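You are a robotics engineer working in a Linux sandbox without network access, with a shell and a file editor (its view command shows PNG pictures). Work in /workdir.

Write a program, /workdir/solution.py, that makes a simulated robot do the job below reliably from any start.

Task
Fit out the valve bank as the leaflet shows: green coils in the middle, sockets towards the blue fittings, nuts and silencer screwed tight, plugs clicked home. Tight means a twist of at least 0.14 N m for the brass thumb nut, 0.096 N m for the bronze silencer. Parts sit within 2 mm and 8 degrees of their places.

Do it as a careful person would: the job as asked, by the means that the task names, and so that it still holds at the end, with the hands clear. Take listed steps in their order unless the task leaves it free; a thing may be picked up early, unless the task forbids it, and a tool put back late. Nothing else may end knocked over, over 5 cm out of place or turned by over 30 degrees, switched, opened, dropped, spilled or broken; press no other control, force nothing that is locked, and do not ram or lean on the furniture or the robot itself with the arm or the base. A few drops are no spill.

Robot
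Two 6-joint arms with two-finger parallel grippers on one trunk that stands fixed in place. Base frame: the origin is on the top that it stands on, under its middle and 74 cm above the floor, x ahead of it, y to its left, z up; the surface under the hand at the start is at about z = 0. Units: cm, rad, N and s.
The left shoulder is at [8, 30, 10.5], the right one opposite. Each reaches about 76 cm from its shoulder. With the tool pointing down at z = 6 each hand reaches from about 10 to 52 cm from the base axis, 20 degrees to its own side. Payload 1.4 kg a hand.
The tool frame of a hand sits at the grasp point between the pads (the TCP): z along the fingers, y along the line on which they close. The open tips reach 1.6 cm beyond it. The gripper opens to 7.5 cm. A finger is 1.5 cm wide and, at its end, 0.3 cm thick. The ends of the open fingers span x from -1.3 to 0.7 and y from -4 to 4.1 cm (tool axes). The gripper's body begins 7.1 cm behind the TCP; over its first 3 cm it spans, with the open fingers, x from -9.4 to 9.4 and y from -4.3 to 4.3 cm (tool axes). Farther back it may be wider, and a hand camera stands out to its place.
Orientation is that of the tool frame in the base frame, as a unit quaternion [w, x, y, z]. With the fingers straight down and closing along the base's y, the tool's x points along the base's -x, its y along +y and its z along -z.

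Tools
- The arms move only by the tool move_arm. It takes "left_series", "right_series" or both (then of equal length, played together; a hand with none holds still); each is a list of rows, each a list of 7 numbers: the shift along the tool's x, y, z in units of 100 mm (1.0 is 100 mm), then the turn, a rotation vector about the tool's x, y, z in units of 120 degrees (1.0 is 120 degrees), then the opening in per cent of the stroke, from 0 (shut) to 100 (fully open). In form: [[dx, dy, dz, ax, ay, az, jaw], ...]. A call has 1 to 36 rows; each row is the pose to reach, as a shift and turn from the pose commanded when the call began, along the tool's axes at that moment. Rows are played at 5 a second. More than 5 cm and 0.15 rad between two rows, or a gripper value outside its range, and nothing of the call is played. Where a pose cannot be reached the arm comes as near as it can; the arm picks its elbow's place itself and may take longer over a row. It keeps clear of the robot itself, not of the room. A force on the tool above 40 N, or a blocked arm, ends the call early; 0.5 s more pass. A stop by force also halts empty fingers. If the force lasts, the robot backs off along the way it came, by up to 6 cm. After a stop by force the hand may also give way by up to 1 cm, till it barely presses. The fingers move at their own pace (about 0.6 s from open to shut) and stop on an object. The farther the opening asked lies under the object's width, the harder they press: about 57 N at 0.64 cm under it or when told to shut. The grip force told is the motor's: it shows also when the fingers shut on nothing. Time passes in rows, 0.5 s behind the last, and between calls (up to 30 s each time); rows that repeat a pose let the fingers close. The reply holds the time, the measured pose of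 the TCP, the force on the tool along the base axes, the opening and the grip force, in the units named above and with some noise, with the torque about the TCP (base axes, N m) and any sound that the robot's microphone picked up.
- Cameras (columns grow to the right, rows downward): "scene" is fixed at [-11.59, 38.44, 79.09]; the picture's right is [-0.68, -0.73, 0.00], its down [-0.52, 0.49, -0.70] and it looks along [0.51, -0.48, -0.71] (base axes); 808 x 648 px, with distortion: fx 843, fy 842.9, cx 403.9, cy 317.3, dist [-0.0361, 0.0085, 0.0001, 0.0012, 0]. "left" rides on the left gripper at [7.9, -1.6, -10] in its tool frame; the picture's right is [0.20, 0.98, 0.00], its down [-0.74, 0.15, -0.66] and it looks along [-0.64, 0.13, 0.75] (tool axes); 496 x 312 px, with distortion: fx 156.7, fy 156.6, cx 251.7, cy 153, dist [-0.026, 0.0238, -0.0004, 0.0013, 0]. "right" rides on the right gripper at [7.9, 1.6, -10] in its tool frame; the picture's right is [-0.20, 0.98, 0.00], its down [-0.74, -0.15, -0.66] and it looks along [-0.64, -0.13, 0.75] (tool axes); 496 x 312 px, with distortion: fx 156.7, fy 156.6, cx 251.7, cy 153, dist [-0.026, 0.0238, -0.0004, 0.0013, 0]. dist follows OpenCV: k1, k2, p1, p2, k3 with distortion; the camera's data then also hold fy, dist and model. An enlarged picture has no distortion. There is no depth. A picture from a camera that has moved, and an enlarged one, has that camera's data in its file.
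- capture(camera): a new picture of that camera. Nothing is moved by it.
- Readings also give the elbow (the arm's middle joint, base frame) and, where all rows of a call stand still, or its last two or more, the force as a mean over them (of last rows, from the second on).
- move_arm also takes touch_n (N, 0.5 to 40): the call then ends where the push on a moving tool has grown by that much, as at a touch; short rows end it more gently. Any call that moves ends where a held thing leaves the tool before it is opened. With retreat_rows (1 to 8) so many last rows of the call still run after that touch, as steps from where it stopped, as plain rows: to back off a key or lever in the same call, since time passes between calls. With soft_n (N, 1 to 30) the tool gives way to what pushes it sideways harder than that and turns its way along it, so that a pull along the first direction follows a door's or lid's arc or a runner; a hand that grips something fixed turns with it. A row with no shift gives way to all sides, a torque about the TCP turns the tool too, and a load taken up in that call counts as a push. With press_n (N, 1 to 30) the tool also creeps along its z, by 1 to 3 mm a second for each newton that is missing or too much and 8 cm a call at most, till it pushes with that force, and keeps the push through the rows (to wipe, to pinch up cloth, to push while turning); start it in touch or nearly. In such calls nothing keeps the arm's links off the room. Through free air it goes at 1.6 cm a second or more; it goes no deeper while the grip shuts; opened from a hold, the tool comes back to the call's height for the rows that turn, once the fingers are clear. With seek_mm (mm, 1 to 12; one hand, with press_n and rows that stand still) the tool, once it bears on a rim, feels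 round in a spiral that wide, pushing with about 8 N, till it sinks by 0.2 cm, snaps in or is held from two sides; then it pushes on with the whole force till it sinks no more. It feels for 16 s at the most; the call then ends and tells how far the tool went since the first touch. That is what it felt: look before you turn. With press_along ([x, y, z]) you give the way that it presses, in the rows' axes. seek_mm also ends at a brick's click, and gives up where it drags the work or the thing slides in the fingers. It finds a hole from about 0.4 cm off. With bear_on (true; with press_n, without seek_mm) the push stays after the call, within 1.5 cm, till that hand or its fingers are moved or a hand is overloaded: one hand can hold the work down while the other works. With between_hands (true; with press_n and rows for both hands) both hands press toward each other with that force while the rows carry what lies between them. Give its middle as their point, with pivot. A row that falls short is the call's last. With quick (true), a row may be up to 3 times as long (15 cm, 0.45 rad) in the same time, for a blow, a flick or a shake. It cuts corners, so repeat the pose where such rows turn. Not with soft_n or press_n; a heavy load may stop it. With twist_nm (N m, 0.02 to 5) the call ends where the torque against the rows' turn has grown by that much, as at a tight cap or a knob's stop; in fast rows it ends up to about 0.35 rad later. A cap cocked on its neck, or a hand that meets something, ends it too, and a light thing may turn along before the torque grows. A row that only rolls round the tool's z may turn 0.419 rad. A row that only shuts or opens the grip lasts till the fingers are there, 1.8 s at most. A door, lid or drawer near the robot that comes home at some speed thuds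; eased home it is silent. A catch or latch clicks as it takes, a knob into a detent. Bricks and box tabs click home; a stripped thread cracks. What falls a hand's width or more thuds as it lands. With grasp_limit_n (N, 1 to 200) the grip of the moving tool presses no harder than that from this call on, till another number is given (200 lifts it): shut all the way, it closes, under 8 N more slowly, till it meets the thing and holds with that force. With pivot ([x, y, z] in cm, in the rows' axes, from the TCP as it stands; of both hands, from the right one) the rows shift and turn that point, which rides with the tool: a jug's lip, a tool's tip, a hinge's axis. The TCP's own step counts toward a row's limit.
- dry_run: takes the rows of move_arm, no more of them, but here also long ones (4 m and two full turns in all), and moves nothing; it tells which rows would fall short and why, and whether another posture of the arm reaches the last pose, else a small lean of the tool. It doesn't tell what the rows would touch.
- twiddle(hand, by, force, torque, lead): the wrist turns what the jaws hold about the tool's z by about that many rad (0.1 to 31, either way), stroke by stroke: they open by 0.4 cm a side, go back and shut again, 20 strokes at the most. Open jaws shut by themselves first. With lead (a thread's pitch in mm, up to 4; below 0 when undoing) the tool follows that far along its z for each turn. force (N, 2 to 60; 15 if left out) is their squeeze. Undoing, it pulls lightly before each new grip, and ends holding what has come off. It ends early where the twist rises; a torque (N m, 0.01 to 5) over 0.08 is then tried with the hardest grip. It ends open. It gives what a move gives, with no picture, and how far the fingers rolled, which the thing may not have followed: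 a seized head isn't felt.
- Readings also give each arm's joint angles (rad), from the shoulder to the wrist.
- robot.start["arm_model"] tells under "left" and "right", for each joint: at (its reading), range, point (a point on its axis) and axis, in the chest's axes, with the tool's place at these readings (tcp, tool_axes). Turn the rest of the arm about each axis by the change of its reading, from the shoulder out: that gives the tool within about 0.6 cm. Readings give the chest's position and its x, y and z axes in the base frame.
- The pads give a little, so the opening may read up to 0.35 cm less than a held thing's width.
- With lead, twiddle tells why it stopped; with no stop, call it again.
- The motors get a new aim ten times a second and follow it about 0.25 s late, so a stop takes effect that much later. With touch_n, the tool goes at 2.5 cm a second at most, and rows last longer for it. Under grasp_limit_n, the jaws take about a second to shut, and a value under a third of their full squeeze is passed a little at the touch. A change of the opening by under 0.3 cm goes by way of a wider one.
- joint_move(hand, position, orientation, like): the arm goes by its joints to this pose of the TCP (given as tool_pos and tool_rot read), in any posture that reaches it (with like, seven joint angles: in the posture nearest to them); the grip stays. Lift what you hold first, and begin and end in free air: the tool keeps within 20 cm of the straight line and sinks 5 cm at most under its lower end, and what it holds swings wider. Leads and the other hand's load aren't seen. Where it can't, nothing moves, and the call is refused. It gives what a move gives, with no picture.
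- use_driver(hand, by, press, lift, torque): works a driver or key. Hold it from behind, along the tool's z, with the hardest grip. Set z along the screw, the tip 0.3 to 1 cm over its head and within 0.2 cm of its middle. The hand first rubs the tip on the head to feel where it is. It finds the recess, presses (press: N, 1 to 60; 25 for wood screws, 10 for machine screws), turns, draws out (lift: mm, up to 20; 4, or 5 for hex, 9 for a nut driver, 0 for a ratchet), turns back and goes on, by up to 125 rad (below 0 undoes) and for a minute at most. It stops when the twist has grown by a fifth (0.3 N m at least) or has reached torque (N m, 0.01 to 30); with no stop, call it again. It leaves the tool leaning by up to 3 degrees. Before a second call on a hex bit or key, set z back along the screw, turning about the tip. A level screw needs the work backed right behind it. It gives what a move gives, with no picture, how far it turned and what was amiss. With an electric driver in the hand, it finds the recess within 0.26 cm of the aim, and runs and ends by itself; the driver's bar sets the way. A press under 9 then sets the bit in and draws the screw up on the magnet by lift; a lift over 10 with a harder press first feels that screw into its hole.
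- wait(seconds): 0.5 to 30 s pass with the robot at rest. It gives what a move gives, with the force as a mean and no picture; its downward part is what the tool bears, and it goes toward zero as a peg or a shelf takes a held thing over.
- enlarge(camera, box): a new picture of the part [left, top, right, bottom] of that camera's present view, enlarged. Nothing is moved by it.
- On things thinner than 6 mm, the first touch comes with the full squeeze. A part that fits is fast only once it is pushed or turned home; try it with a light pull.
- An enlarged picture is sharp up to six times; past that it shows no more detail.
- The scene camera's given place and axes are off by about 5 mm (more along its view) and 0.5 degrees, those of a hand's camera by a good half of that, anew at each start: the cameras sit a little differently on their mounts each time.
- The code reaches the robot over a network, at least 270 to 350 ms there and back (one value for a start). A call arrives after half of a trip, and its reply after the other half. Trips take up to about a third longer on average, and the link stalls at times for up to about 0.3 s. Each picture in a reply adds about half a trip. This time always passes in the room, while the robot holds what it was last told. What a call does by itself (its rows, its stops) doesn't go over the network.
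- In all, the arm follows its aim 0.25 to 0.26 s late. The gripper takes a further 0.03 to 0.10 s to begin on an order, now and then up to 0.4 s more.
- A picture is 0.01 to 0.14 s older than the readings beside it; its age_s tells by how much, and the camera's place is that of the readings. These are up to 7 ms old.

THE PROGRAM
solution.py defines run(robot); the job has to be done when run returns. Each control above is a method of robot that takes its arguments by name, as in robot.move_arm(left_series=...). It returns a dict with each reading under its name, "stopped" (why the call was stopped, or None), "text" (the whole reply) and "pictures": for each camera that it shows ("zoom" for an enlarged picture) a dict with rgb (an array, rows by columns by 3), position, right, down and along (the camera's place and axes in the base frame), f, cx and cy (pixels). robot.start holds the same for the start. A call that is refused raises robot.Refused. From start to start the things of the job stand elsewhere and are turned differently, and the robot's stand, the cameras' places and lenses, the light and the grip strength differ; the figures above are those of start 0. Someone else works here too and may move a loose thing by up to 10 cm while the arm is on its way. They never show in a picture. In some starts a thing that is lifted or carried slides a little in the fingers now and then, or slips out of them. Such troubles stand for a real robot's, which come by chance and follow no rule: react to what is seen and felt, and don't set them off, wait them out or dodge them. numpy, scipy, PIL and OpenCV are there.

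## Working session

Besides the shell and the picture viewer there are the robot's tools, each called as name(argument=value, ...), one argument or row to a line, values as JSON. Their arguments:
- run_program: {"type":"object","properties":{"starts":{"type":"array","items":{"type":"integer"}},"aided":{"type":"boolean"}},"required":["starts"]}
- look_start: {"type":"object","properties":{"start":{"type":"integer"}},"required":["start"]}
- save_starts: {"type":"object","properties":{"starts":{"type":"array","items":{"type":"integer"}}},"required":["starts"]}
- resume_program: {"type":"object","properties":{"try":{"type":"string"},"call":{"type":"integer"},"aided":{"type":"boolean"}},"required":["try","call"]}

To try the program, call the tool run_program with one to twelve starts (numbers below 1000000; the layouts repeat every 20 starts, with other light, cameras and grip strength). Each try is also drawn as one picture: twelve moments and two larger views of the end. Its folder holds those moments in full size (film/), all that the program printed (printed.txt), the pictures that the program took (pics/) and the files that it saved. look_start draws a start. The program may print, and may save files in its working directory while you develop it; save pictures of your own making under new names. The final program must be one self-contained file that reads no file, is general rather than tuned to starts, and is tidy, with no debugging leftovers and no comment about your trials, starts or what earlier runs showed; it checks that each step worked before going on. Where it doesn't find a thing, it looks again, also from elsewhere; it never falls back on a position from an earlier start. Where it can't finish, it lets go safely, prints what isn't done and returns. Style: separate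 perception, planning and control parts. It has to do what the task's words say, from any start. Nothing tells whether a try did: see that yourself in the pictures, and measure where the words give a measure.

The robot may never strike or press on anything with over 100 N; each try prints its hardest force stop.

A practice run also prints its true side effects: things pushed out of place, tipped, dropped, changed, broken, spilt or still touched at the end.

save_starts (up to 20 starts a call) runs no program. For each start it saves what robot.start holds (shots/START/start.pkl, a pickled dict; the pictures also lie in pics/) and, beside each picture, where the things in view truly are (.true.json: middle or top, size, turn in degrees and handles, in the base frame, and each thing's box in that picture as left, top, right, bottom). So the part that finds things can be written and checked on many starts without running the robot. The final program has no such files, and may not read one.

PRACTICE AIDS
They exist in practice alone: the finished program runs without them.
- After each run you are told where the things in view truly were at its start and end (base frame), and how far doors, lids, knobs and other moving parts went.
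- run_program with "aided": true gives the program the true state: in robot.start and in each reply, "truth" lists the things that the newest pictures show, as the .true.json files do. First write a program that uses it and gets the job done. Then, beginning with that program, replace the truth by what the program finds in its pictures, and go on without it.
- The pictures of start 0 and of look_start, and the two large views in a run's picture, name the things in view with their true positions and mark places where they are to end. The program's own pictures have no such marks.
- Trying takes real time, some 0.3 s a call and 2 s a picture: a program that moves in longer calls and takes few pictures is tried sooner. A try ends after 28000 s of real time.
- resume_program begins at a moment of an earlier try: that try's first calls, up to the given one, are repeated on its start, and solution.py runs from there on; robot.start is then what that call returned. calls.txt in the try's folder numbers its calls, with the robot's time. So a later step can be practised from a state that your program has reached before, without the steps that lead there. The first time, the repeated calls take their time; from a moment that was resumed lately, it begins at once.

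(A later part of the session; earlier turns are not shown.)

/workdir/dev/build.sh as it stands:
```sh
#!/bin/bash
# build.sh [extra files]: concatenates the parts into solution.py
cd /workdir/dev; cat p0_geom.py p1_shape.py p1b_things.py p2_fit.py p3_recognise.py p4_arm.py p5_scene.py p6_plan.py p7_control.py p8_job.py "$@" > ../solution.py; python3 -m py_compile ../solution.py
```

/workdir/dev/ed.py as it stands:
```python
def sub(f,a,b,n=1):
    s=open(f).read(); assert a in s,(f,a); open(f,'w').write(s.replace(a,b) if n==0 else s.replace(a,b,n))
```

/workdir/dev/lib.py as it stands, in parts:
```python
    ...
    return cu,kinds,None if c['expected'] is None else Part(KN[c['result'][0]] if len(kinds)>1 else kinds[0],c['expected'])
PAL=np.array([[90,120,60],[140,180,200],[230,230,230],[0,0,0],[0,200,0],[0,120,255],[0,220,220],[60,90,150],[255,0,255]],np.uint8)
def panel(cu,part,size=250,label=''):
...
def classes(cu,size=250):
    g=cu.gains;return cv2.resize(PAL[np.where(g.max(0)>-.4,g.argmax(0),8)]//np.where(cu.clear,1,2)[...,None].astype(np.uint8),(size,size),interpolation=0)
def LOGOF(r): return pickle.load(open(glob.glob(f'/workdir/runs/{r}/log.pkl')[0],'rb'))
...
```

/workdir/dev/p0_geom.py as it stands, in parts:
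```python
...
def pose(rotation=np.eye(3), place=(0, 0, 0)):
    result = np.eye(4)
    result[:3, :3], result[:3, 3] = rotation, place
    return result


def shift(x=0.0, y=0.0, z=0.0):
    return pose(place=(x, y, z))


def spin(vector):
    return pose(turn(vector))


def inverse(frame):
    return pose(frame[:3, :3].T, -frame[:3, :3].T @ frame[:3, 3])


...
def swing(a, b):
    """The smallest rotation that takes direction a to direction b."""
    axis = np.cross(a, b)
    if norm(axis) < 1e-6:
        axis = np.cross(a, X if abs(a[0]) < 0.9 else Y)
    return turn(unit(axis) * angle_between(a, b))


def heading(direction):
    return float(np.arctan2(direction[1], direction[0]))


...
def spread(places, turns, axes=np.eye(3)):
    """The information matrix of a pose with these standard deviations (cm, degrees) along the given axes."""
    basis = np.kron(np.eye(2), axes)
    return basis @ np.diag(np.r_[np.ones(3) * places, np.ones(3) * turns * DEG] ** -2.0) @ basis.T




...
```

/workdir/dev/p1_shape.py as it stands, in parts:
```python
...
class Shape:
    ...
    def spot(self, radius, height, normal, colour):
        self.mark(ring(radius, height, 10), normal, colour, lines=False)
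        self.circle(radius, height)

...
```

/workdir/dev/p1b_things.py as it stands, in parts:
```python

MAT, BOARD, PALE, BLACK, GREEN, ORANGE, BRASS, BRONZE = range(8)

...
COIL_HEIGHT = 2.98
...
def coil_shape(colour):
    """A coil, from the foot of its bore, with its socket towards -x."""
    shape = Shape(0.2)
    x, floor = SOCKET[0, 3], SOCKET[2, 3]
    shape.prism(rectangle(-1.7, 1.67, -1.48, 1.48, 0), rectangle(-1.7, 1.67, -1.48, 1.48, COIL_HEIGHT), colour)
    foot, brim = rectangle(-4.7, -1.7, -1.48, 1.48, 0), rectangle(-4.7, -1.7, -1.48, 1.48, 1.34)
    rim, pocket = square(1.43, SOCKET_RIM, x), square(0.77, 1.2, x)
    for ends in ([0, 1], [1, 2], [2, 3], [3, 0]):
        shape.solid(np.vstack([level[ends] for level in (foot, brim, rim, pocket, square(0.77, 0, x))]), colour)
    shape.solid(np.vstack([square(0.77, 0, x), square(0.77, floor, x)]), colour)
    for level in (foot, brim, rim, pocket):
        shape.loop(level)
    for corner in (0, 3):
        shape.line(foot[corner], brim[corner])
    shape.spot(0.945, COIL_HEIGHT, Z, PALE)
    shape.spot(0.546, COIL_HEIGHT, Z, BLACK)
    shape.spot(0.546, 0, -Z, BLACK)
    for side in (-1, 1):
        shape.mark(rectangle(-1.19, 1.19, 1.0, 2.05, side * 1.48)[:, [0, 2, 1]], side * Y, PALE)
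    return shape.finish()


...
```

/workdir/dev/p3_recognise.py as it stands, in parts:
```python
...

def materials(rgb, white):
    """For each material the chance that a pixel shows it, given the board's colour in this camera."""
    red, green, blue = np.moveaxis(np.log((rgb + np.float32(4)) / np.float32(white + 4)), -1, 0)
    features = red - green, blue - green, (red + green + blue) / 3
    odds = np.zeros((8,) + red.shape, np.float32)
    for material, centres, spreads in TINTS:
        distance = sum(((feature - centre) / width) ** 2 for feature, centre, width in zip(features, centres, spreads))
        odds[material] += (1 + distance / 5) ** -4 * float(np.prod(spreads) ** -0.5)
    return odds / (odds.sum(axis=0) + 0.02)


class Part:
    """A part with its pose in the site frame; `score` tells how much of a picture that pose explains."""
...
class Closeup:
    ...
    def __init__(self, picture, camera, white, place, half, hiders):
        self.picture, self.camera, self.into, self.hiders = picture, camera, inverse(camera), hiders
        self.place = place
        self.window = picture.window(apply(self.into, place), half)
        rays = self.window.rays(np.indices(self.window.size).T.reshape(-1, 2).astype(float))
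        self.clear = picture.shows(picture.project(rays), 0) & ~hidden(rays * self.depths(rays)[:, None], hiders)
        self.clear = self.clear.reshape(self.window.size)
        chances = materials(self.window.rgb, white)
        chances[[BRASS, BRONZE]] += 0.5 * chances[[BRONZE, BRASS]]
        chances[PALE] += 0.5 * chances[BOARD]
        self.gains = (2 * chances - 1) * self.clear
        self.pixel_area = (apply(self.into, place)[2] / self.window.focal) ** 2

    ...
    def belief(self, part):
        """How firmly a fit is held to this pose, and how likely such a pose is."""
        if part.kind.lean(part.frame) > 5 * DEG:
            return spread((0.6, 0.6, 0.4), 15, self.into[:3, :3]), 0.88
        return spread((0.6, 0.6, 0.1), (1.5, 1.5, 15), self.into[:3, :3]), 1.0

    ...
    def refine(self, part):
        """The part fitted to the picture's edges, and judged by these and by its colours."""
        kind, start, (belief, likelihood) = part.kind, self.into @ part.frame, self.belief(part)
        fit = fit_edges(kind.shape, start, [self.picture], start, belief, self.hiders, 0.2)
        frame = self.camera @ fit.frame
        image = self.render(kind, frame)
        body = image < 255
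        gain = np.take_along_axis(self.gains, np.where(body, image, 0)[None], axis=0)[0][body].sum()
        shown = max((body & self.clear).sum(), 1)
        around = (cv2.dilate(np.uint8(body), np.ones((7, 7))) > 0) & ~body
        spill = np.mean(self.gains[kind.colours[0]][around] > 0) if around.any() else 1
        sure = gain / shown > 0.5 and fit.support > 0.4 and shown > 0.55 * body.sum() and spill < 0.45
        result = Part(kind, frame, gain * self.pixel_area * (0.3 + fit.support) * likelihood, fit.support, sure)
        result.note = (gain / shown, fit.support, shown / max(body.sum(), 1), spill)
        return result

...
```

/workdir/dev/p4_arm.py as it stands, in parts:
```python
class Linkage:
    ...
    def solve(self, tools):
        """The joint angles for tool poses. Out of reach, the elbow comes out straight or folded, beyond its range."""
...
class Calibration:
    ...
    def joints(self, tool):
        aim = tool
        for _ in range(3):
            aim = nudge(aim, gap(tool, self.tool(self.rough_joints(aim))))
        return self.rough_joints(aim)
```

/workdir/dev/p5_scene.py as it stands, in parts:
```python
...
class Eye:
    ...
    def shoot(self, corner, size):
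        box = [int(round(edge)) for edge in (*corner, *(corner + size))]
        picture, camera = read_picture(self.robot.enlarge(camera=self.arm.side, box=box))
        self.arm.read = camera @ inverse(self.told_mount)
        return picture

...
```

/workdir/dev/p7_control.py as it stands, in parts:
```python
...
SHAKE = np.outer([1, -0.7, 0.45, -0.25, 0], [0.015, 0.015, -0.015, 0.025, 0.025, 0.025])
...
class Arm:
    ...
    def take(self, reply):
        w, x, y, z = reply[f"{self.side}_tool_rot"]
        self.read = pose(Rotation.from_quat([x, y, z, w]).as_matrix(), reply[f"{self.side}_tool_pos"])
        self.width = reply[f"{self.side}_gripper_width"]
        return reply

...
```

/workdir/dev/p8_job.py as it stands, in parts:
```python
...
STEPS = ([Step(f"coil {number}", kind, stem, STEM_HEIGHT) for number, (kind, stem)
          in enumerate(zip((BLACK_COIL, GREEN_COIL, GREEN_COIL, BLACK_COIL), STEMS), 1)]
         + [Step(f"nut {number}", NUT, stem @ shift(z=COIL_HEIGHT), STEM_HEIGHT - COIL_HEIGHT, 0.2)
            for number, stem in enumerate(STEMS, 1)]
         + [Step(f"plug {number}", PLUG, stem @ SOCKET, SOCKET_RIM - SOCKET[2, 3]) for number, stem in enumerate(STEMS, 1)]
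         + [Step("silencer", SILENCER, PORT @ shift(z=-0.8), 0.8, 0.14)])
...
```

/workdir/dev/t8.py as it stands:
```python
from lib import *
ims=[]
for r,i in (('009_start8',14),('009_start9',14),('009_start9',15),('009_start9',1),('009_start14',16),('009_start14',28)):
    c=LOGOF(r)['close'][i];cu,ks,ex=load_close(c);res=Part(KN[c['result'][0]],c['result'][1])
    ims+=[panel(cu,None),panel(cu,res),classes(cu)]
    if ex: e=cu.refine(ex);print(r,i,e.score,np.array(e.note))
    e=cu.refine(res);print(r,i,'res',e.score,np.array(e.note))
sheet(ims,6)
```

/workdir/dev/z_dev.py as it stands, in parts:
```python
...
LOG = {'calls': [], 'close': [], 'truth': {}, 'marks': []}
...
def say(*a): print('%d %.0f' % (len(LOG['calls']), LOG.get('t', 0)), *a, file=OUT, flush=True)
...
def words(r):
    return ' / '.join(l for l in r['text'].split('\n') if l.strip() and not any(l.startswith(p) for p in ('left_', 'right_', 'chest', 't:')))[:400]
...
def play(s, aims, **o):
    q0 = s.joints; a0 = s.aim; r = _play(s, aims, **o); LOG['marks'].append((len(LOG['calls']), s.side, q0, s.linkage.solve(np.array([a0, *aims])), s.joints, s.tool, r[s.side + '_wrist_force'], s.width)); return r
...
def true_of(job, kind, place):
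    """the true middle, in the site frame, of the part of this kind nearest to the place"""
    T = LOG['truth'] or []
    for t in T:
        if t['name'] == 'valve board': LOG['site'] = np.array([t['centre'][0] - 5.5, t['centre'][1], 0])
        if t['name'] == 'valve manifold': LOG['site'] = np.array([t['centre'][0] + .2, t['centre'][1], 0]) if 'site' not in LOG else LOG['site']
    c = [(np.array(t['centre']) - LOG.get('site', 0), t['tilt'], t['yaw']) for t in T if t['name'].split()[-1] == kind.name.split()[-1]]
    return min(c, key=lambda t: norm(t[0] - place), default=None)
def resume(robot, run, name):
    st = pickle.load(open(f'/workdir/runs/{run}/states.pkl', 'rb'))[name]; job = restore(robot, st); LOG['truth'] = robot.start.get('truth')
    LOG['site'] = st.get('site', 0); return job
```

```bash
cd /workdir/dev; cut -c1-250 ../runs/017_start14/log.txt | grep -v 'STATE\|locate\|stopped None' | sed 's/None None//' | head -70
```

```text
0 0 [-135. -130. -125. -120. -115. -110. -105. -100.  -95.  -90.  -85.  -80.  -75.  -70.  -65.  -60.  -55.  -50.  -45.  -40.  -35.  -30.  -25.  -20.  -15.  -10.   -5.    0.    5.   10.   15.   20.   25.
   30.   35.   40.   45.   50.   55.   60.   65.   70.   75.   80.   85.   90.   95.  100.]
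1 282 open tool [ 0.05 -0.08  1.6 ] [-2.0, -3.1, 6.9] [0.03, -0.15, -0.03] roll 0.27 w 3.64 0.2 
2 284 shaken tool [ 0.17 -0.15  1.58] [-5.9, -5.2, 5.3] [0.08, -0.07, -0.01] roll 0.28 w 3.64 0.0 
3 284 look tool [ 0.08 -0.06  1.6 ]  roll 0.28 w 3.64 None (array([ 1.7, -5.2,  8.4]), 0, -14.0)
4 288 back tool [-1.05  1.53  1.7 ] [-1.6, 3.0, 6.9] [-0.14, 0.11, -0.06] roll -1.93 w 3.62 0.0 
5 288 look tool [-1.39  1.74  1.69]  roll -1.93 w 3.62 None (array([ 1.7, -5.2,  8.4]), 0, -14.0)
6 291 shut tool [-1.66  0.99  1.67] [-4.3, -1.0, 5.4] [0.1, -0.14, 0.04] roll -1.93 w 0.0 7.2 
7 298 turn tool [ 1.55 -0.13  1.68] [2.2, 2.4, 1.4] [0.13, -0.06, 0.01] roll 1.94 w 0.0 7.2 
8 298 look tool [1.7  0.03 1.62]  roll 1.94 w 0.0 None (array([ 1.7, -5.2,  8.4]), 0, -110.0)
10 305 back tool [ 0.67 -2.98  2.95] [7.1, -0.7, 2.9] [0.03, 0.02, -0.2] roll -1.93 w 3.58 0.1 
11 305 look tool [ 0.87 -3.14  2.93]  roll -1.93 w 3.58 None (array([ 1.6, -5.2,  8.4]), 0, -147.0)
12 308 shut tool [-1.86 -1.94  2.31] [4.3, 4.4, 2.2] [-0.03, 0.14, 0.02] roll -1.95 w 0.02 17.9 
13 314 turn tool [0.83 1.46 2.53] [4.2, 3.6, 1.4] [0.16, -0.04, 0.05] roll 1.95 w 0.02 17.7 
14 314 look tool [0.92 1.54 2.45]  roll 1.95 w 0.02 None (array([ 1.7, -5.2,  8.4]), 0, 77.0)
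16 321 back tool [-2.56 -2.23  2.03] [-3.7, -2.6, -1.8] [-0.03, -0.11, -0.06] roll -1.94 w 3.57 0.0 
17 321 look tool [-2.58 -2.11  1.96]  roll -1.94 w 3.57 None (array([ 1.7, -5.3,  8.4]), 0, 178.0)
18 324 shut tool [-2.59 -2.14  2.01] [0.4, 0.5, 0.0] [-0.01, 0.03, 0.0] roll -1.94 w 0.01 9.7 
19 331 turn tool [-0.71  1.65  2.99] [-3.2, 2.4, 0.8] [0.05, 0.0, 0.03] roll 1.94 w 0.01 9.5 
20 331 look tool [-0.8   1.68  2.99]  roll 1.94 w 0.01 None (array([ 1.7, -5.2,  8.4]), 0, 179.0)
22 338 back tool [-0.01  0.04  2.35] [-0.9, 1.6, -2.4] [-0.02, -0.09, -0.08] roll -1.94 w 3.6 0.1 
23 338 look tool [-0.16  0.04  2.25]  roll -1.94 w 3.6 None (array([ 1.7, -5.2,  8.4]), 0, 159.0)
24 340 shut tool [-0.07  0.03  2.3 ] [1.0, 1.9, 0.0] [-0.1, 0.0, -0.03] roll -1.94 w 2.11 21.6 
25 346 turn tool [ 0.07 -0.06  2.24] [5.7, 4.0, 1.5] [-0.04, 0.1, 0.06] roll 1.94 w 2.1 21.4 
26 346 look tool [ 0.05 -0.1   2.19]  roll 1.94 w 2.1 None (array([ 1.7, -5.2,  8.3]), 0, -78.0)
28 352 back tool [-0.07 -0.    2.21] [2.6, 3.3, 0.0] [-0.09, -0.02, -0.08] roll -1.94 w 3.56 0.1 
29 352 look tool [-0.17  0.02  2.14]  roll -1.94 w 3.56 None (array([ 1.7, -5.2,  8.3]), 0, -78.0)
30 355 shut tool [-0.15  0.03  2.2 ] [1.1, 1.3, 0.0] [-0.07, 0.02, 0.01] roll -1.94 w 2.1 22.3 
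31 360 turn tool [ 0.04 -0.08  2.14] [3.1, 1.6, 1.4] [-0.08, -0.01, 0.09] roll 1.94 w 2.1 22.3 
32 360 look tool [ 0.05 -0.13  2.1 ]  roll 1.94 w 2.1 None (array([ 1.7, -5.2,  8.2]), 0, 47.0)
34 367 back tool [-0.06  0.11  2.18] [1.0, 2.2, 1.2] [-0.02, 0.07, -0.03] roll -1.93 w 3.62 0.0 
35 367 look tool [-0.15  0.1   2.13]  roll -1.93 w 3.62 None (array([ 1.7, -5.2,  8.2]), 0, 47.0)
36 369 shut tool [-0.06  0.    2.14] [-4.1, -2.2, 0.2] [0.08, -0.1, -0.06] roll -1.94 w 2.11 21.8 
37 375 turn tool [ 0.08 -0.1   2.12] [6.1, 3.6, 2.1] [-0.07, 0.05, 0.07] roll 1.94 w 2.11 22.4 
38 375 look tool [ 0.07 -0.11  2.07]  roll 1.94 w 2.11 None (array([ 1.7, -5.2,  8.1]), 0, 173.0)
40 381 back tool [-0.    0.04  2.21] [1.9, 3.3, 0.9] [-0.04, 0.0, -0.03] roll -1.94 w 3.62 0.0 
41 381 look tool [-0.12  0.05  2.08]  roll -1.94 w 3.62 None (array([ 1.7, -5.2,  8.1]), 0, 173.0)
42 384 shut tool [-0.07  0.03  2.1 ] [0.6, 0.3, 0.1] [-0.05, -0.04, -0.04] roll -1.94 w 2.08 21.3 
43 390 turn tool [ 0.07 -0.05  2.05] [2.6, 1.3, 0.7] [-0.09, -0.13, 0.09] roll 1.94 w 2.07 24.9 
44 390 look tool [ 0.06 -0.11  2.  ]  roll 1.94 w 2.07 None (array([ 1.7, -5.2,  8.1]), 0, -60.0)
46 397 back tool [ 0.07 -0.04  2.16] [0.3, 2.2, 3.2] [-0.15, 0.07, -0.11] roll -1.94 w 3.56 0.2 
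47 397 look tool [-0.05  0.    2.14]  roll -1.94 w 3.56 None (array([ 1.7, -5.2,  8.1]), 0, -60.0)
48 400 shut tool [0.03 0.   2.07] [-0.3, 1.5, -0.1] [-0.06, -0.06, -0.02] roll -1.95 w 2.1 23.4 
49 406 turn tool [-0.01  0.09  2.03] [6.3, 5.7, 2.0] [-0.01, 0.09, 0.09] roll 1.94 w 2.1 23.0 
50 406 look tool [0.01 0.02 1.98]  roll 1.94 w 2.1 None (array([ 1.7, -5.2,  8. ]), 0, 66.0)
52 412 back tool [-0.02  0.04  2.07] [3.5, 5.7, 2.5] [-0.05, 0.09, -0.09] roll -1.94 w 3.58 0.0 
53 412 look tool [-0.12  0.08  2.  ]  roll -1.94 w 3.58 None (array([ 1.7, -5.2,  8. ]), 0, 66.0)
54 415 shut tool [-0.06 -0.02  2.02] [0.1, 0.2, -0.2] [0.01, -0.07, -0.02] roll -1.94 w 2.05 21.7 
55 420 turn tool [0.03 0.02 1.97] [3.9, 2.1, 0.9] [-0.02, 0.02, 0.08] roll 1.94 w 2.05 21.8 
56 420 look tool [ 0.04 -0.07  1.94]  roll 1.94 w 2.05 None (array([ 1.7, -5.2,  7.9]), 0, -170.0)
58 427 back tool [0.08 0.1  1.91] [1.8, 3.2, 2.2] [-0.06, 0.1, -0.05] roll -1.94 w 3.59 0.0 
59 427 look tool [-0.02  0.12  1.89]  roll -1.94 w 3.59 None (array([ 1.7, -5.2,  7.9]), 0, -170.0)
60 430 shut tool [-0.03  0.02  1.93] [0.0, 0.8, 0.5] [0.03, -0.02, 0.05] roll -1.94 w 2.09 22.3 
61 435 turn tool [0.01 0.08 1.89] [3.3, 2.9, 1.2] [-0.13, 0.08, 0.08] roll 1.94 w 2.09 22.1 
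62 435 look tool [ 0.02 -0.    1.86]  roll 1.94 w 2.09 None (array([ 1.7, -5.2,  7.8]), 0, -47.0)
64 442 back tool [-0.11  0.2   1.92] [5.5, 6.3, 2.4] [-0.08, 0.12, -0.08] roll -1.94 w 3.57 0.0 
65 442 look tool [-0.09  0.12  1.84]  roll -1.94 w 3.57 None (array([ 1.7, -5.2,  7.8]), 0, -47.0)
66 444 shut tool [-0.06  0.04  1.85] [3.7, 3.6, 1.2] [-0.04, 0.07, -0.03] roll -1.94 w 2.09 22.0 
67 450 turn tool [-0.01  0.06  1.84] [7.4, 5.9, 2.0] [-0.16, 0.14, 0.1] roll 1.95 w 2.1 22.3 
68 450 look tool [ 0.04 -0.06  1.79]  roll 1.95 w 2.1 None (array([ 1.7, -5.2,  7.7]), 0, 78.0)
70 456 back tool [0.04 0.08 1.96] [1.2, 2.3, 0.1] [-0.04, 0.06, -0.02] roll -1.94 w 3.59 0.2 
71 456 look tool [-0.06  0.1   1.92]  roll -1.94 w 3.59 None (array([ 1.7, -5.2,  7.7]), 0, 78.0)
72 459 shut tool [0.   0.05 1.94] [0.5, 1.8, 0.3] [-0.07, 0.0, -0.03] roll -1.94 w 2.08 21.7 
73 463   > move_arm {'quick': True, 'twist_nm': 0.15} | stopped stopped in row 10 (right hand): the torque grew by the amount asked; the commanded pose is now the measured one | right joints allow a turn about the tool's z of: [2.094, -2.094] / stopp
73 463 turn tool [0.15 0.2  1.93] [-1.3, 0.2, 0.2] [-0.04, -0.11, -0.05] roll -0.01 w 2.07 24.0 
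74 463 look tool [0.12 0.16 1.89]  roll -0.01 w 2.07 None (array([ 1.7, -5.2,  7.7]), 0, -26.0)
74 463 cpu 3.41069867
```

```bash
cd /workdir/dev; grep STATE ../runs/017_start14/log.txt | tail -1; cat > x3.py <<'EOF'
@dev
def run(robot):
    job = resume(robot, '017_start14', 's12'); LOG['site'] = np.array([30.4, 2.5, 0.]); arm = job.arms[1]; step = STEPS[7]; target = step.seat
    tool = arm.tool; base = pose(swing(tool[:3, 2], -Z) @ tool[:3, :3], target[:3, 3]); h = 1.9
    def tell(w='', r=None):
        r = r or LOG['calls'][-1][2]; arm.eye.shoot(np.zeros(2), arm.eye.size); F, T = np.array(r['right_wrist_force']), np.array(r['right_ft_torque'])
        say(w, 'tool', arm.tool[:3, 3] - target[:3, 3], F, 'tz %.2f t6 %.2f' % (T @ arm.read[:3, 2], (T + np.cross(.044 * arm.read[:3, 0], F)) @ arm.read[:3, 2]), 'roll %.2f lag %.3f' % (arm.joints[5], (arm.linkage.solve(arm.aim) - arm.joints)[5]), 'w', arm.width, r.get('right_grasp_force'), true_of(job, step.kind, arm.tool[:3, 3])[2], [k for k in r if 'sound' in k and r[k]])
    def roll(a, b, h0, h1, rate=.28, **o):
        n = int(abs(b - a) / rate) + 1; s = np.r_[np.ones(n)]; s = np.cumsum(s) / s.sum()
        aims = [arm.linkage.tool(arm.calibration.joints(shift(z=h0 + (h1 - h0) * u) @ base @ spin(Z * (a + (b - a) * u)))) for u in s]
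        return arm.play(aims, **o)
    def now(): return heading((inverse(base) @ arm.tool)[:3, 0])
    for grip in (15, 25, 40, 200):
        arm.grip(3.6); roll(now(), -.6, h, h, .13); tell('back')
        roll(-.6, -.4, h, h, .05); tell('free')
        arm.opening = 0; arm.play([arm.aim], grasp_limit_n=grip); tell('shut %d' % grip)
        for a in (-.4, -.3, -.2): roll(a, a + .1, h, h, .05); tell('  turn')
        roll(-.1, .4, h, h, .05); tell('  turn')
    arm.play([arm.aim] * 3, press_n=8); tell('pressed')
    r = LOG['calls'][-2][2]
    r = arm.take(robot.joint_move(hand='right', position=r['right_tool_pos'], orientation=r['right_tool_rot'], like=r['right_joint angles'])); arm.aim = arm.read; say(words(r)); tell('jm')
    arm.grip(3.6); tell('open')
EOF
./build.sh z_dev.py x3.py
```

```text
74 463 STATE s11
```

resume_program(
  try="017_start14",
  call=233,
  aided=true,
)

```text
start 14: the program ran to its end; ended at 464 s after 0 calls; force stops 0; side effects: valve nut is still touched; picture: runs/018_start14/film.png
truly, at the start (base frame, cm): black valve coil middle [29.9, 21.0, 3.0], turned -90.0 degrees; green valve coil middle [29.9, 27.5, 3.0], turned -90.0 degrees; green valve coil middle [41.4, 21.0, 3.0], turned -90.0 degrees; black valve coil middle [40.1, 27.0, 3.0], turned -125.0 degrees; brass thumb nut middle [48.6, 1.9, 2.2], turned -28.0 degrees; brass thumb nut middle [40.8, -14.3, 2.2], turned 105.0 degrees; brass thumb nut middle [42.5, -23.5, 2.2], turned -7.0 degrees; brass thumb nut middle [46.3, -16.9, 2.2], turned -154.0 degrees; orange indicator plug middle [44.3, -3.9, 3.2], turned 36.0 degrees; orange indicator plug middle [48.3, -8.9, 3.2], turned 92.0 degrees; orange indicator plug middle [36.0, -18.7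, 3.2], turned 77.0 degrees; orange indicator plug middle [36.7, -14.4, 3.2], turned 18.0 degrees; bronze silencer middle [38.1, 8.1, 3.3], turned -123.0 degrees; grey work shirt middle [33.8, -42.1, 4.6], its own corners (two of the hem, then the upper outer ends) [[43.3, -46.3, 0.2], [40.4, -44.5, 0.2], [43.5, -38.2, 3.1], [43.3, -39.4, 0.4]], the middle of its top edge [28.0, -39.9, 8.0], 12% lying open; blue work shirt middle [32.6, 48.8, 4.4], its own corners (two of the hem, then the upper outer ends) [[23.3, 48.0, 0.3], [33.6, 50.5, 0.2], [24.5, 36.4, 1.2], [25.8, 54.7, 0.1]], the middle of its top edge [43.4, 45.6, 0.5], 12% lying open; valve board middle [35.9, 2.5, 1.4], turned -90.0 degrees
truly, at the end (base frame, cm): black valve coil middle [30.6, 12.9, 5.5], turned -91.0 degrees; green valve coil middle [30.6, 7.7, 5.5], turned -90.0 degrees; green valve coil middle [30.6, 2.5, 5.5], turned -91.0 degrees; black valve coil middle [30.6, -2.7, 5.5], turned -91.0 degrees; brass thumb nut middle [40.8, -14.3, 2.2], turned 105.0 degrees; brass thumb nut middle [32.1, -2.7, 7.7], turned -26.0 degrees; brass thumb nut middle [46.3, -16.9, 2.2], turned -154.0 degrees; orange indicator plug middle [44.3, -3.9, 3.2], turned 36.0 degrees; orange indicator plug middle [48.3, -8.9, 3.2], turned 92.0 degrees; orange indicator plug middle [36.0, -18.7, 3.2], turned 77.0 degrees; orange indicator plug middle [36.7, -14.4, 3.2], turned 18.0 degrees; bronze silencer middle [38.1, 8.1, 3.3], turned -123.0 degrees; valve manifold middle [29.7, 2.5, 4.8], turned -90.0 degrees; valve board middle [35.9, 2.5, 1.4], turned -90.0 degrees; blue work shirt middle [32.6, 48.8, 4.4], its own corners (two of the hem, then the upper outer ends) [[23.3, 48.0, 0.3], [33.6, 50.5, 0.2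], [24.5, 36.4, 1.2], [25.8, 54.7, 0.1]], the middle of its top edge [43.4, 45.6, 0.5], 12% lying open; valve leaflet middle [62.5, -0.9, 13.3], turned -91.0 degrees
Traceback (most recent call last):
  File "solution.py", line 1664, in run
    try: main(Spy(robot))
         ~~~~^^^^^^^^^^^^
  File "solution.py", line 1702, in run
    job = resume(robot, '017_start14', 's12'); LOG['site'] = np.array([30.4, 2.5, 0.]); arm = job.arms[1]; step = STEPS[7]; target = step.seat
  File "solution.py", line 1698, in resume
    st = pickle.load(open(f'/workdir/runs/{run}/states.pkl', 'rb'))[name]; job = restore(robot, st); LOG['truth'] = robot.start.get('truth')
         ~~~~~~~~~~~~~~~~~~~~~~~~~~~~~~~~~~~~~~~~~~~~~~~~~~~~~~~~~~^^^^^^
KeyError: 's12'
```

```bash
cd /workdir/dev; cut -c1-250 ../runs/018_start14/log.txt | grep -v 'STATE\|locate\|stopped None | right joints allow a turn about the tool.s z of: .[-0-9., ]*.$\|stopped None | $' | head -70
```

```text
0 0 Traceback (most recent call last):
  File "solution.py", line 1664, in run
    try: main(Spy(robot))
         ~~~~^^^^^^^^^^^^
  File "solution.py", line 1702, in run
    job = resume(robot, '017_start14', 's12'); LOG['site'] = np.array([30.4, 2.5, 0.]); arm = job.arms[1]; step = STEPS[7]; target = step.seat
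  File "solution.py", line 1698, in resume
    st = pickle.load(open(f'/workdir/runs/{run}/states.pkl', 'rb'))[name]; job = restore(robot, st); LOG['truth'] = robot.start.get('truth')
         ~~~~~~~~~~~~~~~~~~~~~~~~~~~~~~~~~~~~~~~~~~~~~~~~~~~~~~~~~~^^^^^^
KeyError: 's12'

0 0 cpu 0.0016712509999999847
```

```bash
cd /workdir/dev; sed -i "s/'s12'/'s11'/" x3.py; ./build.sh z_dev.py x3.py
```

```text
(no output)
```

resume_program(
  try="017_start14",
  call=233,
  aided=true,
)

```text
start 14: the program ran to its end; ended at 544 s after 66 calls; force stops 0; side effects: none; picture: runs/019_start14/film.png
truly, at the start (base frame, cm): black valve coil middle [29.9, 21.0, 3.0], turned -90.0 degrees; green valve coil middle [29.9, 27.5, 3.0], turned -90.0 degrees; green valve coil middle [41.4, 21.0, 3.0], turned -90.0 degrees; black valve coil middle [40.1, 27.0, 3.0], turned -125.0 degrees; brass thumb nut middle [48.6, 1.9, 2.2], turned -28.0 degrees; brass thumb nut middle [40.8, -14.3, 2.2], turned 105.0 degrees; brass thumb nut middle [42.5, -23.5, 2.2], turned -7.0 degrees; brass thumb nut middle [46.3, -16.9, 2.2], turned -154.0 degrees; orange indicator plug middle [44.3, -3.9, 3.2], turned 36.0 degrees; orange indicator plug middle [48.3, -8.9, 3.2], turned 92.0 degrees; orange indicator plug middle [36.0, -18.7, 3.2], turned 77.0 degrees; orange indicator plug middle [36.7, -14.4, 3.2], turned 18.0 degrees; bronze silencer middle [38.1, 8.1, 3.3], turned -123.0 degrees; grey work shirt middle [33.8, -42.1, 4.6], its own corners (two of the hem, then the upper outer ends) [[43.3, -46.3, 0.2], [40.4, -44.5, 0.2], [43.5, -38.2, 3.1], [43.3, -39.4, 0.4]], the middle of its top edge [28.0, -39.9, 8.0], 12% lying open; blue work shirt middle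 [32.6, 48.8, 4.4], its own corners (two of the hem, then the upper outer ends) [[23.3, 48.0, 0.3], [33.6, 50.5, 0.2], [24.5, 36.4, 1.2], [25.8, 54.7, 0.1]], the middle of its top edge [43.4, 45.6, 0.5], 12% lying open; valve board middle [35.9, 2.5, 1.4], turned -90.0 degrees
truly, at the end (base frame, cm): black valve coil middle [30.6, 12.9, 5.5], turned -91.0 degrees; green valve coil middle [30.5, 7.7, 5.5], turned -91.0 degrees; green valve coil middle [30.6, 2.5, 5.5], turned -91.0 degrees; black valve coil middle [30.5, -2.7, 5.5], turned -92.0 degrees; brass thumb nut middle [48.6, 1.9, 2.2], turned -29.0 degrees; brass thumb nut middle [40.8, -14.3, 2.2], turned 105.0 degrees; brass thumb nut middle [32.1, -2.7, 7.7], turned -42.0 degrees; brass thumb nut middle [46.3, -16.9, 2.2], turned -154.0 degrees; orange indicator plug middle [48.3, -8.9, 3.2], turned 92.0 degrees; orange indicator plug middle [36.0, -18.7, 3.2], turned 77.0 degrees; orange indicator plug middle [36.7, -14.4, 3.2], turned 18.0 degrees; bronze silencer middle [38.1, 8.1, 3.3], turned -123.0 degrees; valve manifold middle [29.7, 2.5, 4.8], turned -90.0 degrees; valve board middle [35.9, 2.5, 1.4], turned -90.0 degrees; blue work shirt middle [32.6, 48.8, 4.4], its own corners (two of the hem, then the upper outer ends) [[23.3, 48.0, 0.3], [33.6, 50.5, 0.2], [24.5, 36.4, 1.2], [25.8, 54.7, 0.1]], the middle of its top edge [43.4, 45.6, 0.5], 12% lying open; valve leaflet middle [62.5, -0.9, 13.3], turned -91.0 degrees
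```

```bash
cd /workdir/dev; cut -c1-250 ../runs/019_start14/log.txt | grep -v 'STATE\|locate\|stopped None | right joints allow a turn about the tool.s z of: .[-0-9., ]*.$\|stopped None | $' | head -70
```

```text
3 467 back tool [ 0.09 -0.11  1.65] [-0.2 -1.8  0.1] tz 0.04 t6 0.04 roll -0.56 lag 0.007 w 3.57 0.0 -26.0 []
5 469 free tool [-0.1  -0.02  2.  ] [-2.2 -2.5 -0.9] tz -0.04 t6 0.01 roll -0.39 lag 0.016 w 3.57 0.0 -26.0 []
7 472 shut 15 tool [-0.   -0.07  1.97] [-3.2 -2.   0.3] tz -0.02 t6 0.08 roll -0.39 lag 0.012 w 2.13 11.2 -26.0 []
9 474   turn tool [-0.03 -0.09  1.96] [-2.2 -4.3  0.8] tz -0.16 t6 -0.15 roll -0.31 lag 0.023 w 2.13 11.5 -26.0 []
11 476   turn tool [-0.02 -0.06  1.97] [-2.6 -3.6  0.2] tz -0.12 t6 -0.10 roll -0.22 lag 0.023 w 2.13 11.5 -26.0 []
13 478   turn tool [ 0.   -0.01  1.95] [-4.3 -5.  -0.1] tz -0.14 t6 -0.12 roll -0.12 lag 0.021 w 2.12 11.1 -26.0 []
15 482   turn tool [0.1  0.02 1.94] [-3.7 -1.4 -0.6] tz -0.13 t6 -0.12 roll 0.33 lag 0.021 w 2.12 11.2 -27.0 []
18 486 back tool [-0.05 -0.19  1.67] [-2.5 -2.3 -2.7] tz 0.06 t6 0.15 roll -0.56 lag 0.004 w 3.63 0.0 -27.0 []
20 488 free tool [-0.15 -0.07  1.96] [2.9 3.7 2. ] tz -0.03 t6 -0.09 roll -0.38 lag 0.010 w 3.63 0.1 -27.0 []
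22 491 shut 25 tool [-0.05 -0.07  1.94] [-1.6  0.3  0.9] tz -0.04 t6 0.03 roll -0.38 lag 0.009 w 2.07 21.6 -27.0 []
24 493   turn tool [-0.05 -0.1   1.94] [-1.  -2.5 -0.1] tz -0.16 t6 -0.17 roll -0.31 lag 0.031 w 2.11 22.7 -27.0 []
26 495   turn tool [-0.01  0.05  1.97] [5.5 6.4 2.5] tz -0.24 t6 -0.31 roll -0.22 lag 0.028 w 2.11 22.4 -27.0 []
28 497   turn tool [0.01 0.01 1.93] [5.7 5.2 2. ] tz -0.14 t6 -0.21 roll -0.13 lag 0.025 w 2.06 22.0 -27.0 []
30 501   turn tool [0.04 0.   1.93] [-3.2  0.3 -2.8] tz -0.13 t6 -0.06 roll 0.32 lag 0.031 w 2.06 22.0 -27.0 []
33 505 back tool [ 0.   -0.23  1.66] [5.5 6.9 2.7] tz 0.07 t6 -0.11 roll -0.56 lag 0.004 w 3.58 0.1 -27.0 []
35 507 free tool [-0.13  0.06  1.94] [-7.  -8.4 -3.7] tz -0.00 t6 0.16 roll -0.39 lag 0.017 w 3.58 0.1 -27.0 []
37 510 shut 40 tool [-0.05  0.01  1.98] [-2.2 -1.2  0.3] tz -0.07 t6 0.00 roll -0.39 lag 0.014 w 2.05 36.8 -28.0 []
39 512   turn tool [-0.03  0.01  1.99] [-4.  -3.4  0.2] tz -0.22 t6 -0.12 roll -0.33 lag 0.047 w 2.05 37.0 -31.0 []
41 514   turn tool [-0.01  0.04  1.98] [5.7 5.5 3.6] tz -0.33 t6 -0.43 roll -0.25 lag 0.058 w 2.06 37.5 -34.0 []
43 516   turn tool [0.   0.01 1.98] [-0.9 -0.5  0.3] tz -0.34 t6 -0.32 roll -0.16 lag 0.058 w 2.1 38.1 -34.0 []
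45 519   turn tool [0.12 0.06 1.97] [5.7 4.3 2.9] tz -0.42 t6 -0.37 roll 0.29 lag 0.060 w 2.1 38.0 -36.0 []
48 524 back tool [ 0.02 -0.16  1.74] [-3.9 -4.4 -1.4] tz 0.08 t6 0.22 roll -0.56 lag 0.006 w 3.58 0.0 -36.0 []
50 526 free tool [-0.03 -0.02  1.97] [-8.1 -7.  -4.2] tz -0.09 t6 0.14 roll -0.38 lag 0.010 w 3.58 0.0 -36.0 []
52 528 shut 200 tool [-0.04  0.02  1.96] [-0.2  0.1 -0.5] tz -0.02 t6 -0.01 roll -0.38 lag 0.011 w 2.06 50.3 -36.0 []
54 530   turn tool [-0.04 -0.05  1.94] [-6.3 -8.3 -0.8] tz -0.36 t6 -0.25 roll -0.33 lag 0.049 w 2.07 50.0 -36.0 []
56 532   turn tool [-0.   -0.03  1.93] [-5.2 -5.7  0.3] tz -0.43 t6 -0.35 roll -0.26 lag 0.065 w 2.04 49.9 -36.0 []
58 534   turn tool [-0.01 -0.    1.94] [-2.  -2.5  0.2] tz -0.54 t6 -0.53 roll -0.18 lag 0.075 w 2.04 49.6 -40.0 []
60 538   turn tool [0.16 0.09 1.95] [8.5 5.4 3.1] tz -0.58 t6 -0.55 roll 0.28 lag 0.070 w 2.04 49.7 -42.0 []
62 540 pressed tool [0.21 0.15 1.92] [5.9 6.5 7.9] tz -0.51 t6 -0.36 roll 0.29 lag -0.002 w 2.04 49.9 -42.0 []
63 541 
64 541 jm tool [0.18 0.12 1.97] [6.  4.5 1.6] tz -0.03 t6 0.03 roll 0.28 lag -0.000 w 2.04 49.8 -42.0 []
66 543 open tool [0.17 0.14 1.96] [1.2 1.1 0.3] tz 0.01 t6 0.03 roll 0.28 lag 0.000 w 3.65 0.2 -42.0 []
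66 543 cpu 0.6794204589999999
```

```bash
cd /workdir/dev
python3 - <<'EOF'
from ed import sub
sub('p1b_things.py','MAT, BOARD, PALE, BLACK, GREEN, ORANGE, BRASS, BRONZE = range(8)','MAT, BOARD, PALE, BLACK, GREEN, ORANGE, BRASS, BRONZE, GREY = range(9)')
sub('p1b_things.py','shape.spot(0.945, COIL_HEIGHT, Z, PALE)','shape.spot(0.945, COIL_HEIGHT, Z, GREY)')
sub('p1b_things.py','side * Y, PALE)','side * Y, GREY)')
sub('p3_recognise.py','odds = np.zeros((8,) + red.shape, np.float32)','odds = np.zeros((GREY + 1,) + red.shape, np.float32)')
sub('p3_recognise.py','''        chances[PALE] += 0.5 * chances[BOARD]
''','''        chances[GREY] = chances[PALE] + 0.7 * chances[BLACK] + 0.5 * chances[BOARD]
        chances[BLACK] += 0.3 * chances[PALE]
        chances[PALE] += 0.5 * chances[BOARD]
''')
sub('p3_recognise.py','''            return spread((0.6, 0.6, 0.4), 15, self.into[:3, :3]), 0.88
        return spread((0.6, 0.6, 0.1), (1.5, 1.5, 15), self.into[:3, :3]), 1.0''','''            return spread((0.6, 0.6, 0.4), 15, self.into[:3, :3]), 0.9
        return spread((0.6, 0.6, 0.1), (1.5, 1.5, 15), self.into[:3, :3]), 0.93 if part.frame[2, 2] < -0.5 else 1.0''')
sub('p3_recognise.py','''        sure = gain / shown > 0.5 and fit.support > 0.4 and shown > 0.55 * body.sum() and spill < 0.45
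        result = Part(kind, frame, gain * self.pixel_area * (0.3 + fit.support) * likelihood, fit.support, sure)''','''        sure = fit.support > max(0.4, 1.05 - gain / shown) and shown > 0.55 * body.sum() and spill < 0.45
        score = gain * self.pixel_area + EDGE_WORTH * (fit.support - 0.35) * fit.count * kind.shape.spacing
        result = Part(kind, frame, score * likelihood, fit.support, sure)''')
sub('p3_recognise.py','''

def materials''','''EDGE_WORTH = 0.3    # a line on an edge counts like a strip of matching colour this wide


def materials''')
sub('lib.py','[60,90,150],[255,0,255]]','[60,90,150],[128,128,128],[255,0,255]]')
sub('lib.py','g.argmax(0),8)','g[:8].argmax(0),9)')
EOF
python3 t8.py; sed -i '/^src=open/,$d' t5.py; time python3 t5.py | cut -c1-170
```

```text
009_start8 14 32.05707441585538 [0.82 0.84 1.   0.04]
009_start8 14 res 25.806091364068436 [0.79 0.85 1.   0.15]
009_start9 14 24.982438044607925 [0.57 0.84 0.98 0.05]
009_start9 14 res 24.94940216265964 [0.57 0.85 0.98 0.05]
009_start9 15 res 19.497089544663996 [0.63 0.7  0.94 0.06]
009_start9 1 res 25.162568805377596 [0.83 0.27 0.74 0.29]
009_start14 16 25.70317543138789 [0.62 0.82 0.98 0.  ]
009_start14 16 res 25.917153915633158 [0.62 0.83 0.98 0.  ]
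009_start14 28 25.29706951928166 [0.59 0.84 0.98 0.  ]
009_start14 28 res 25.29849607247167 [0.59 0.84 0.98 0.  ]
0 10 4 plug -> plug BAD True tilt 141/74 [ 0.23 -0.85  0.83] 0 [0.79 0.53 1.   0.11]
1 16 4 nut -> nut BAD True tilt 0/43 [ 0.13  0.01 -0.5 ] 0 [0.6  0.46 0.8  0.03]
2 19 4 plug -> plug BAD True tilt 44/69 [ 0.09 -0.15  0.25] 0 [0.7  0.56 1.   0.04]
3 19 4 silencer -> silencer BAD False tilt 50/0 [-0.03  0.08 -0.23] 0 [0.43 0.31 0.99 0.04]
104 91 0.28194581545316255 [0.06 0.04 0.01 0.1  0.73 0.71 0.91 0.01] [0.07 0.08 0.03 0.7  0.09 0.06 0.2  0.03] [-0.04 -0.03 -0.02 -0.87  0.58  0.62  0.4   0.  ]
real	0m29.671s
user	0m29.069s
sys	0m0.587s
```

View /workdir/v/a.png

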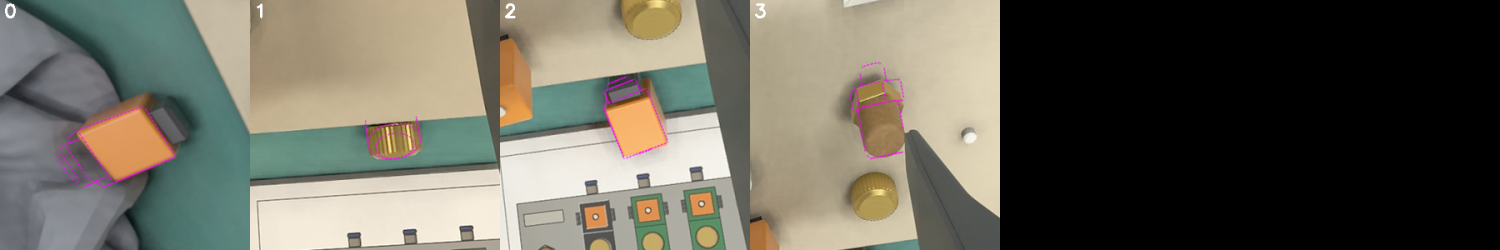

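```bash
cd /workdir/dev; cat > t9.py <<'EOF'
from lib import *
for r in ('009_start8','009_start9','009_start14','014_start14'):
    L=LOGOF(r);print(r)
    for n,side,q0,aims,q,tool,F,w in L['marks']:
        if len(aims)>5 and abs(aims[-2]-aims[-1]-SHAKE[3]).max()<2e-3: print(' ',n,side,np.round((aims[-1]-q)*1000))
EOF
python3 t9.py | head -44
```

```text
009_start8
  44 left [-3. -4.  5. -3. -3. -1.]
009_start9
  44 left [ 1. -4.  0. -1.  0.  4.]
009_start14
  43 left [ 5. -1.  5. -6.  2.  7.]
  53 left [ -1.   0. -14.  12.   0.  -4.]
  57 left [-4.  3.  2.  0. -3. -4.]
  58 left [ 1. -4.  1. -2.  1.  4.]
  59 left [ 4. -2.  3. -4. -0.  3.]
  68 left [-7.  1.  5.  0. -5. -5.]
  78 left [ 0. -5. -2.  1.  5. -1.]
  82 left [ 3.  4. -5.  1. -1.  5.]
  83 left [ 0. -2.  3.  2. -0. -2.]
  84 left [-0. -0.  3. -5.  3.  1.]
  93 left [ 0. -1. -1. -2. -3.  0.]
  102 left [ 2.  2. -3.  4.  0.  0.]
  106 left [ 2. -3. -4.  5.  1.  5.]
  107 left [-3.  4.  3. -6. -2. -6.]
  108 left [-0.  4. -3.  4. -1. -1.]
  117 left [-1.  2.  4. -1.  6.  3.]
  125 left [ 1. -1. -3.  2. -3. -4.]
  129 left [ 3. -1.  5. -8.  1.  0.]
  130 left [ -1.   2. -10.   5.  -0.   2.]
  131 left [-0. -3. -1.  1.  2. -0.]
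014_start14
  2 right [ 2.  3. -5.  0.  4.  2.]
  10 right [-0. -5.  1.  2. -3.  2.]
  14 right [-2.  3. -5.  0. -4. -2.]
  15 right [ 1. -6. 11. -7.  3. -1.]
  16 right [ -1.   2. -13.   9.   3.   1.]
```

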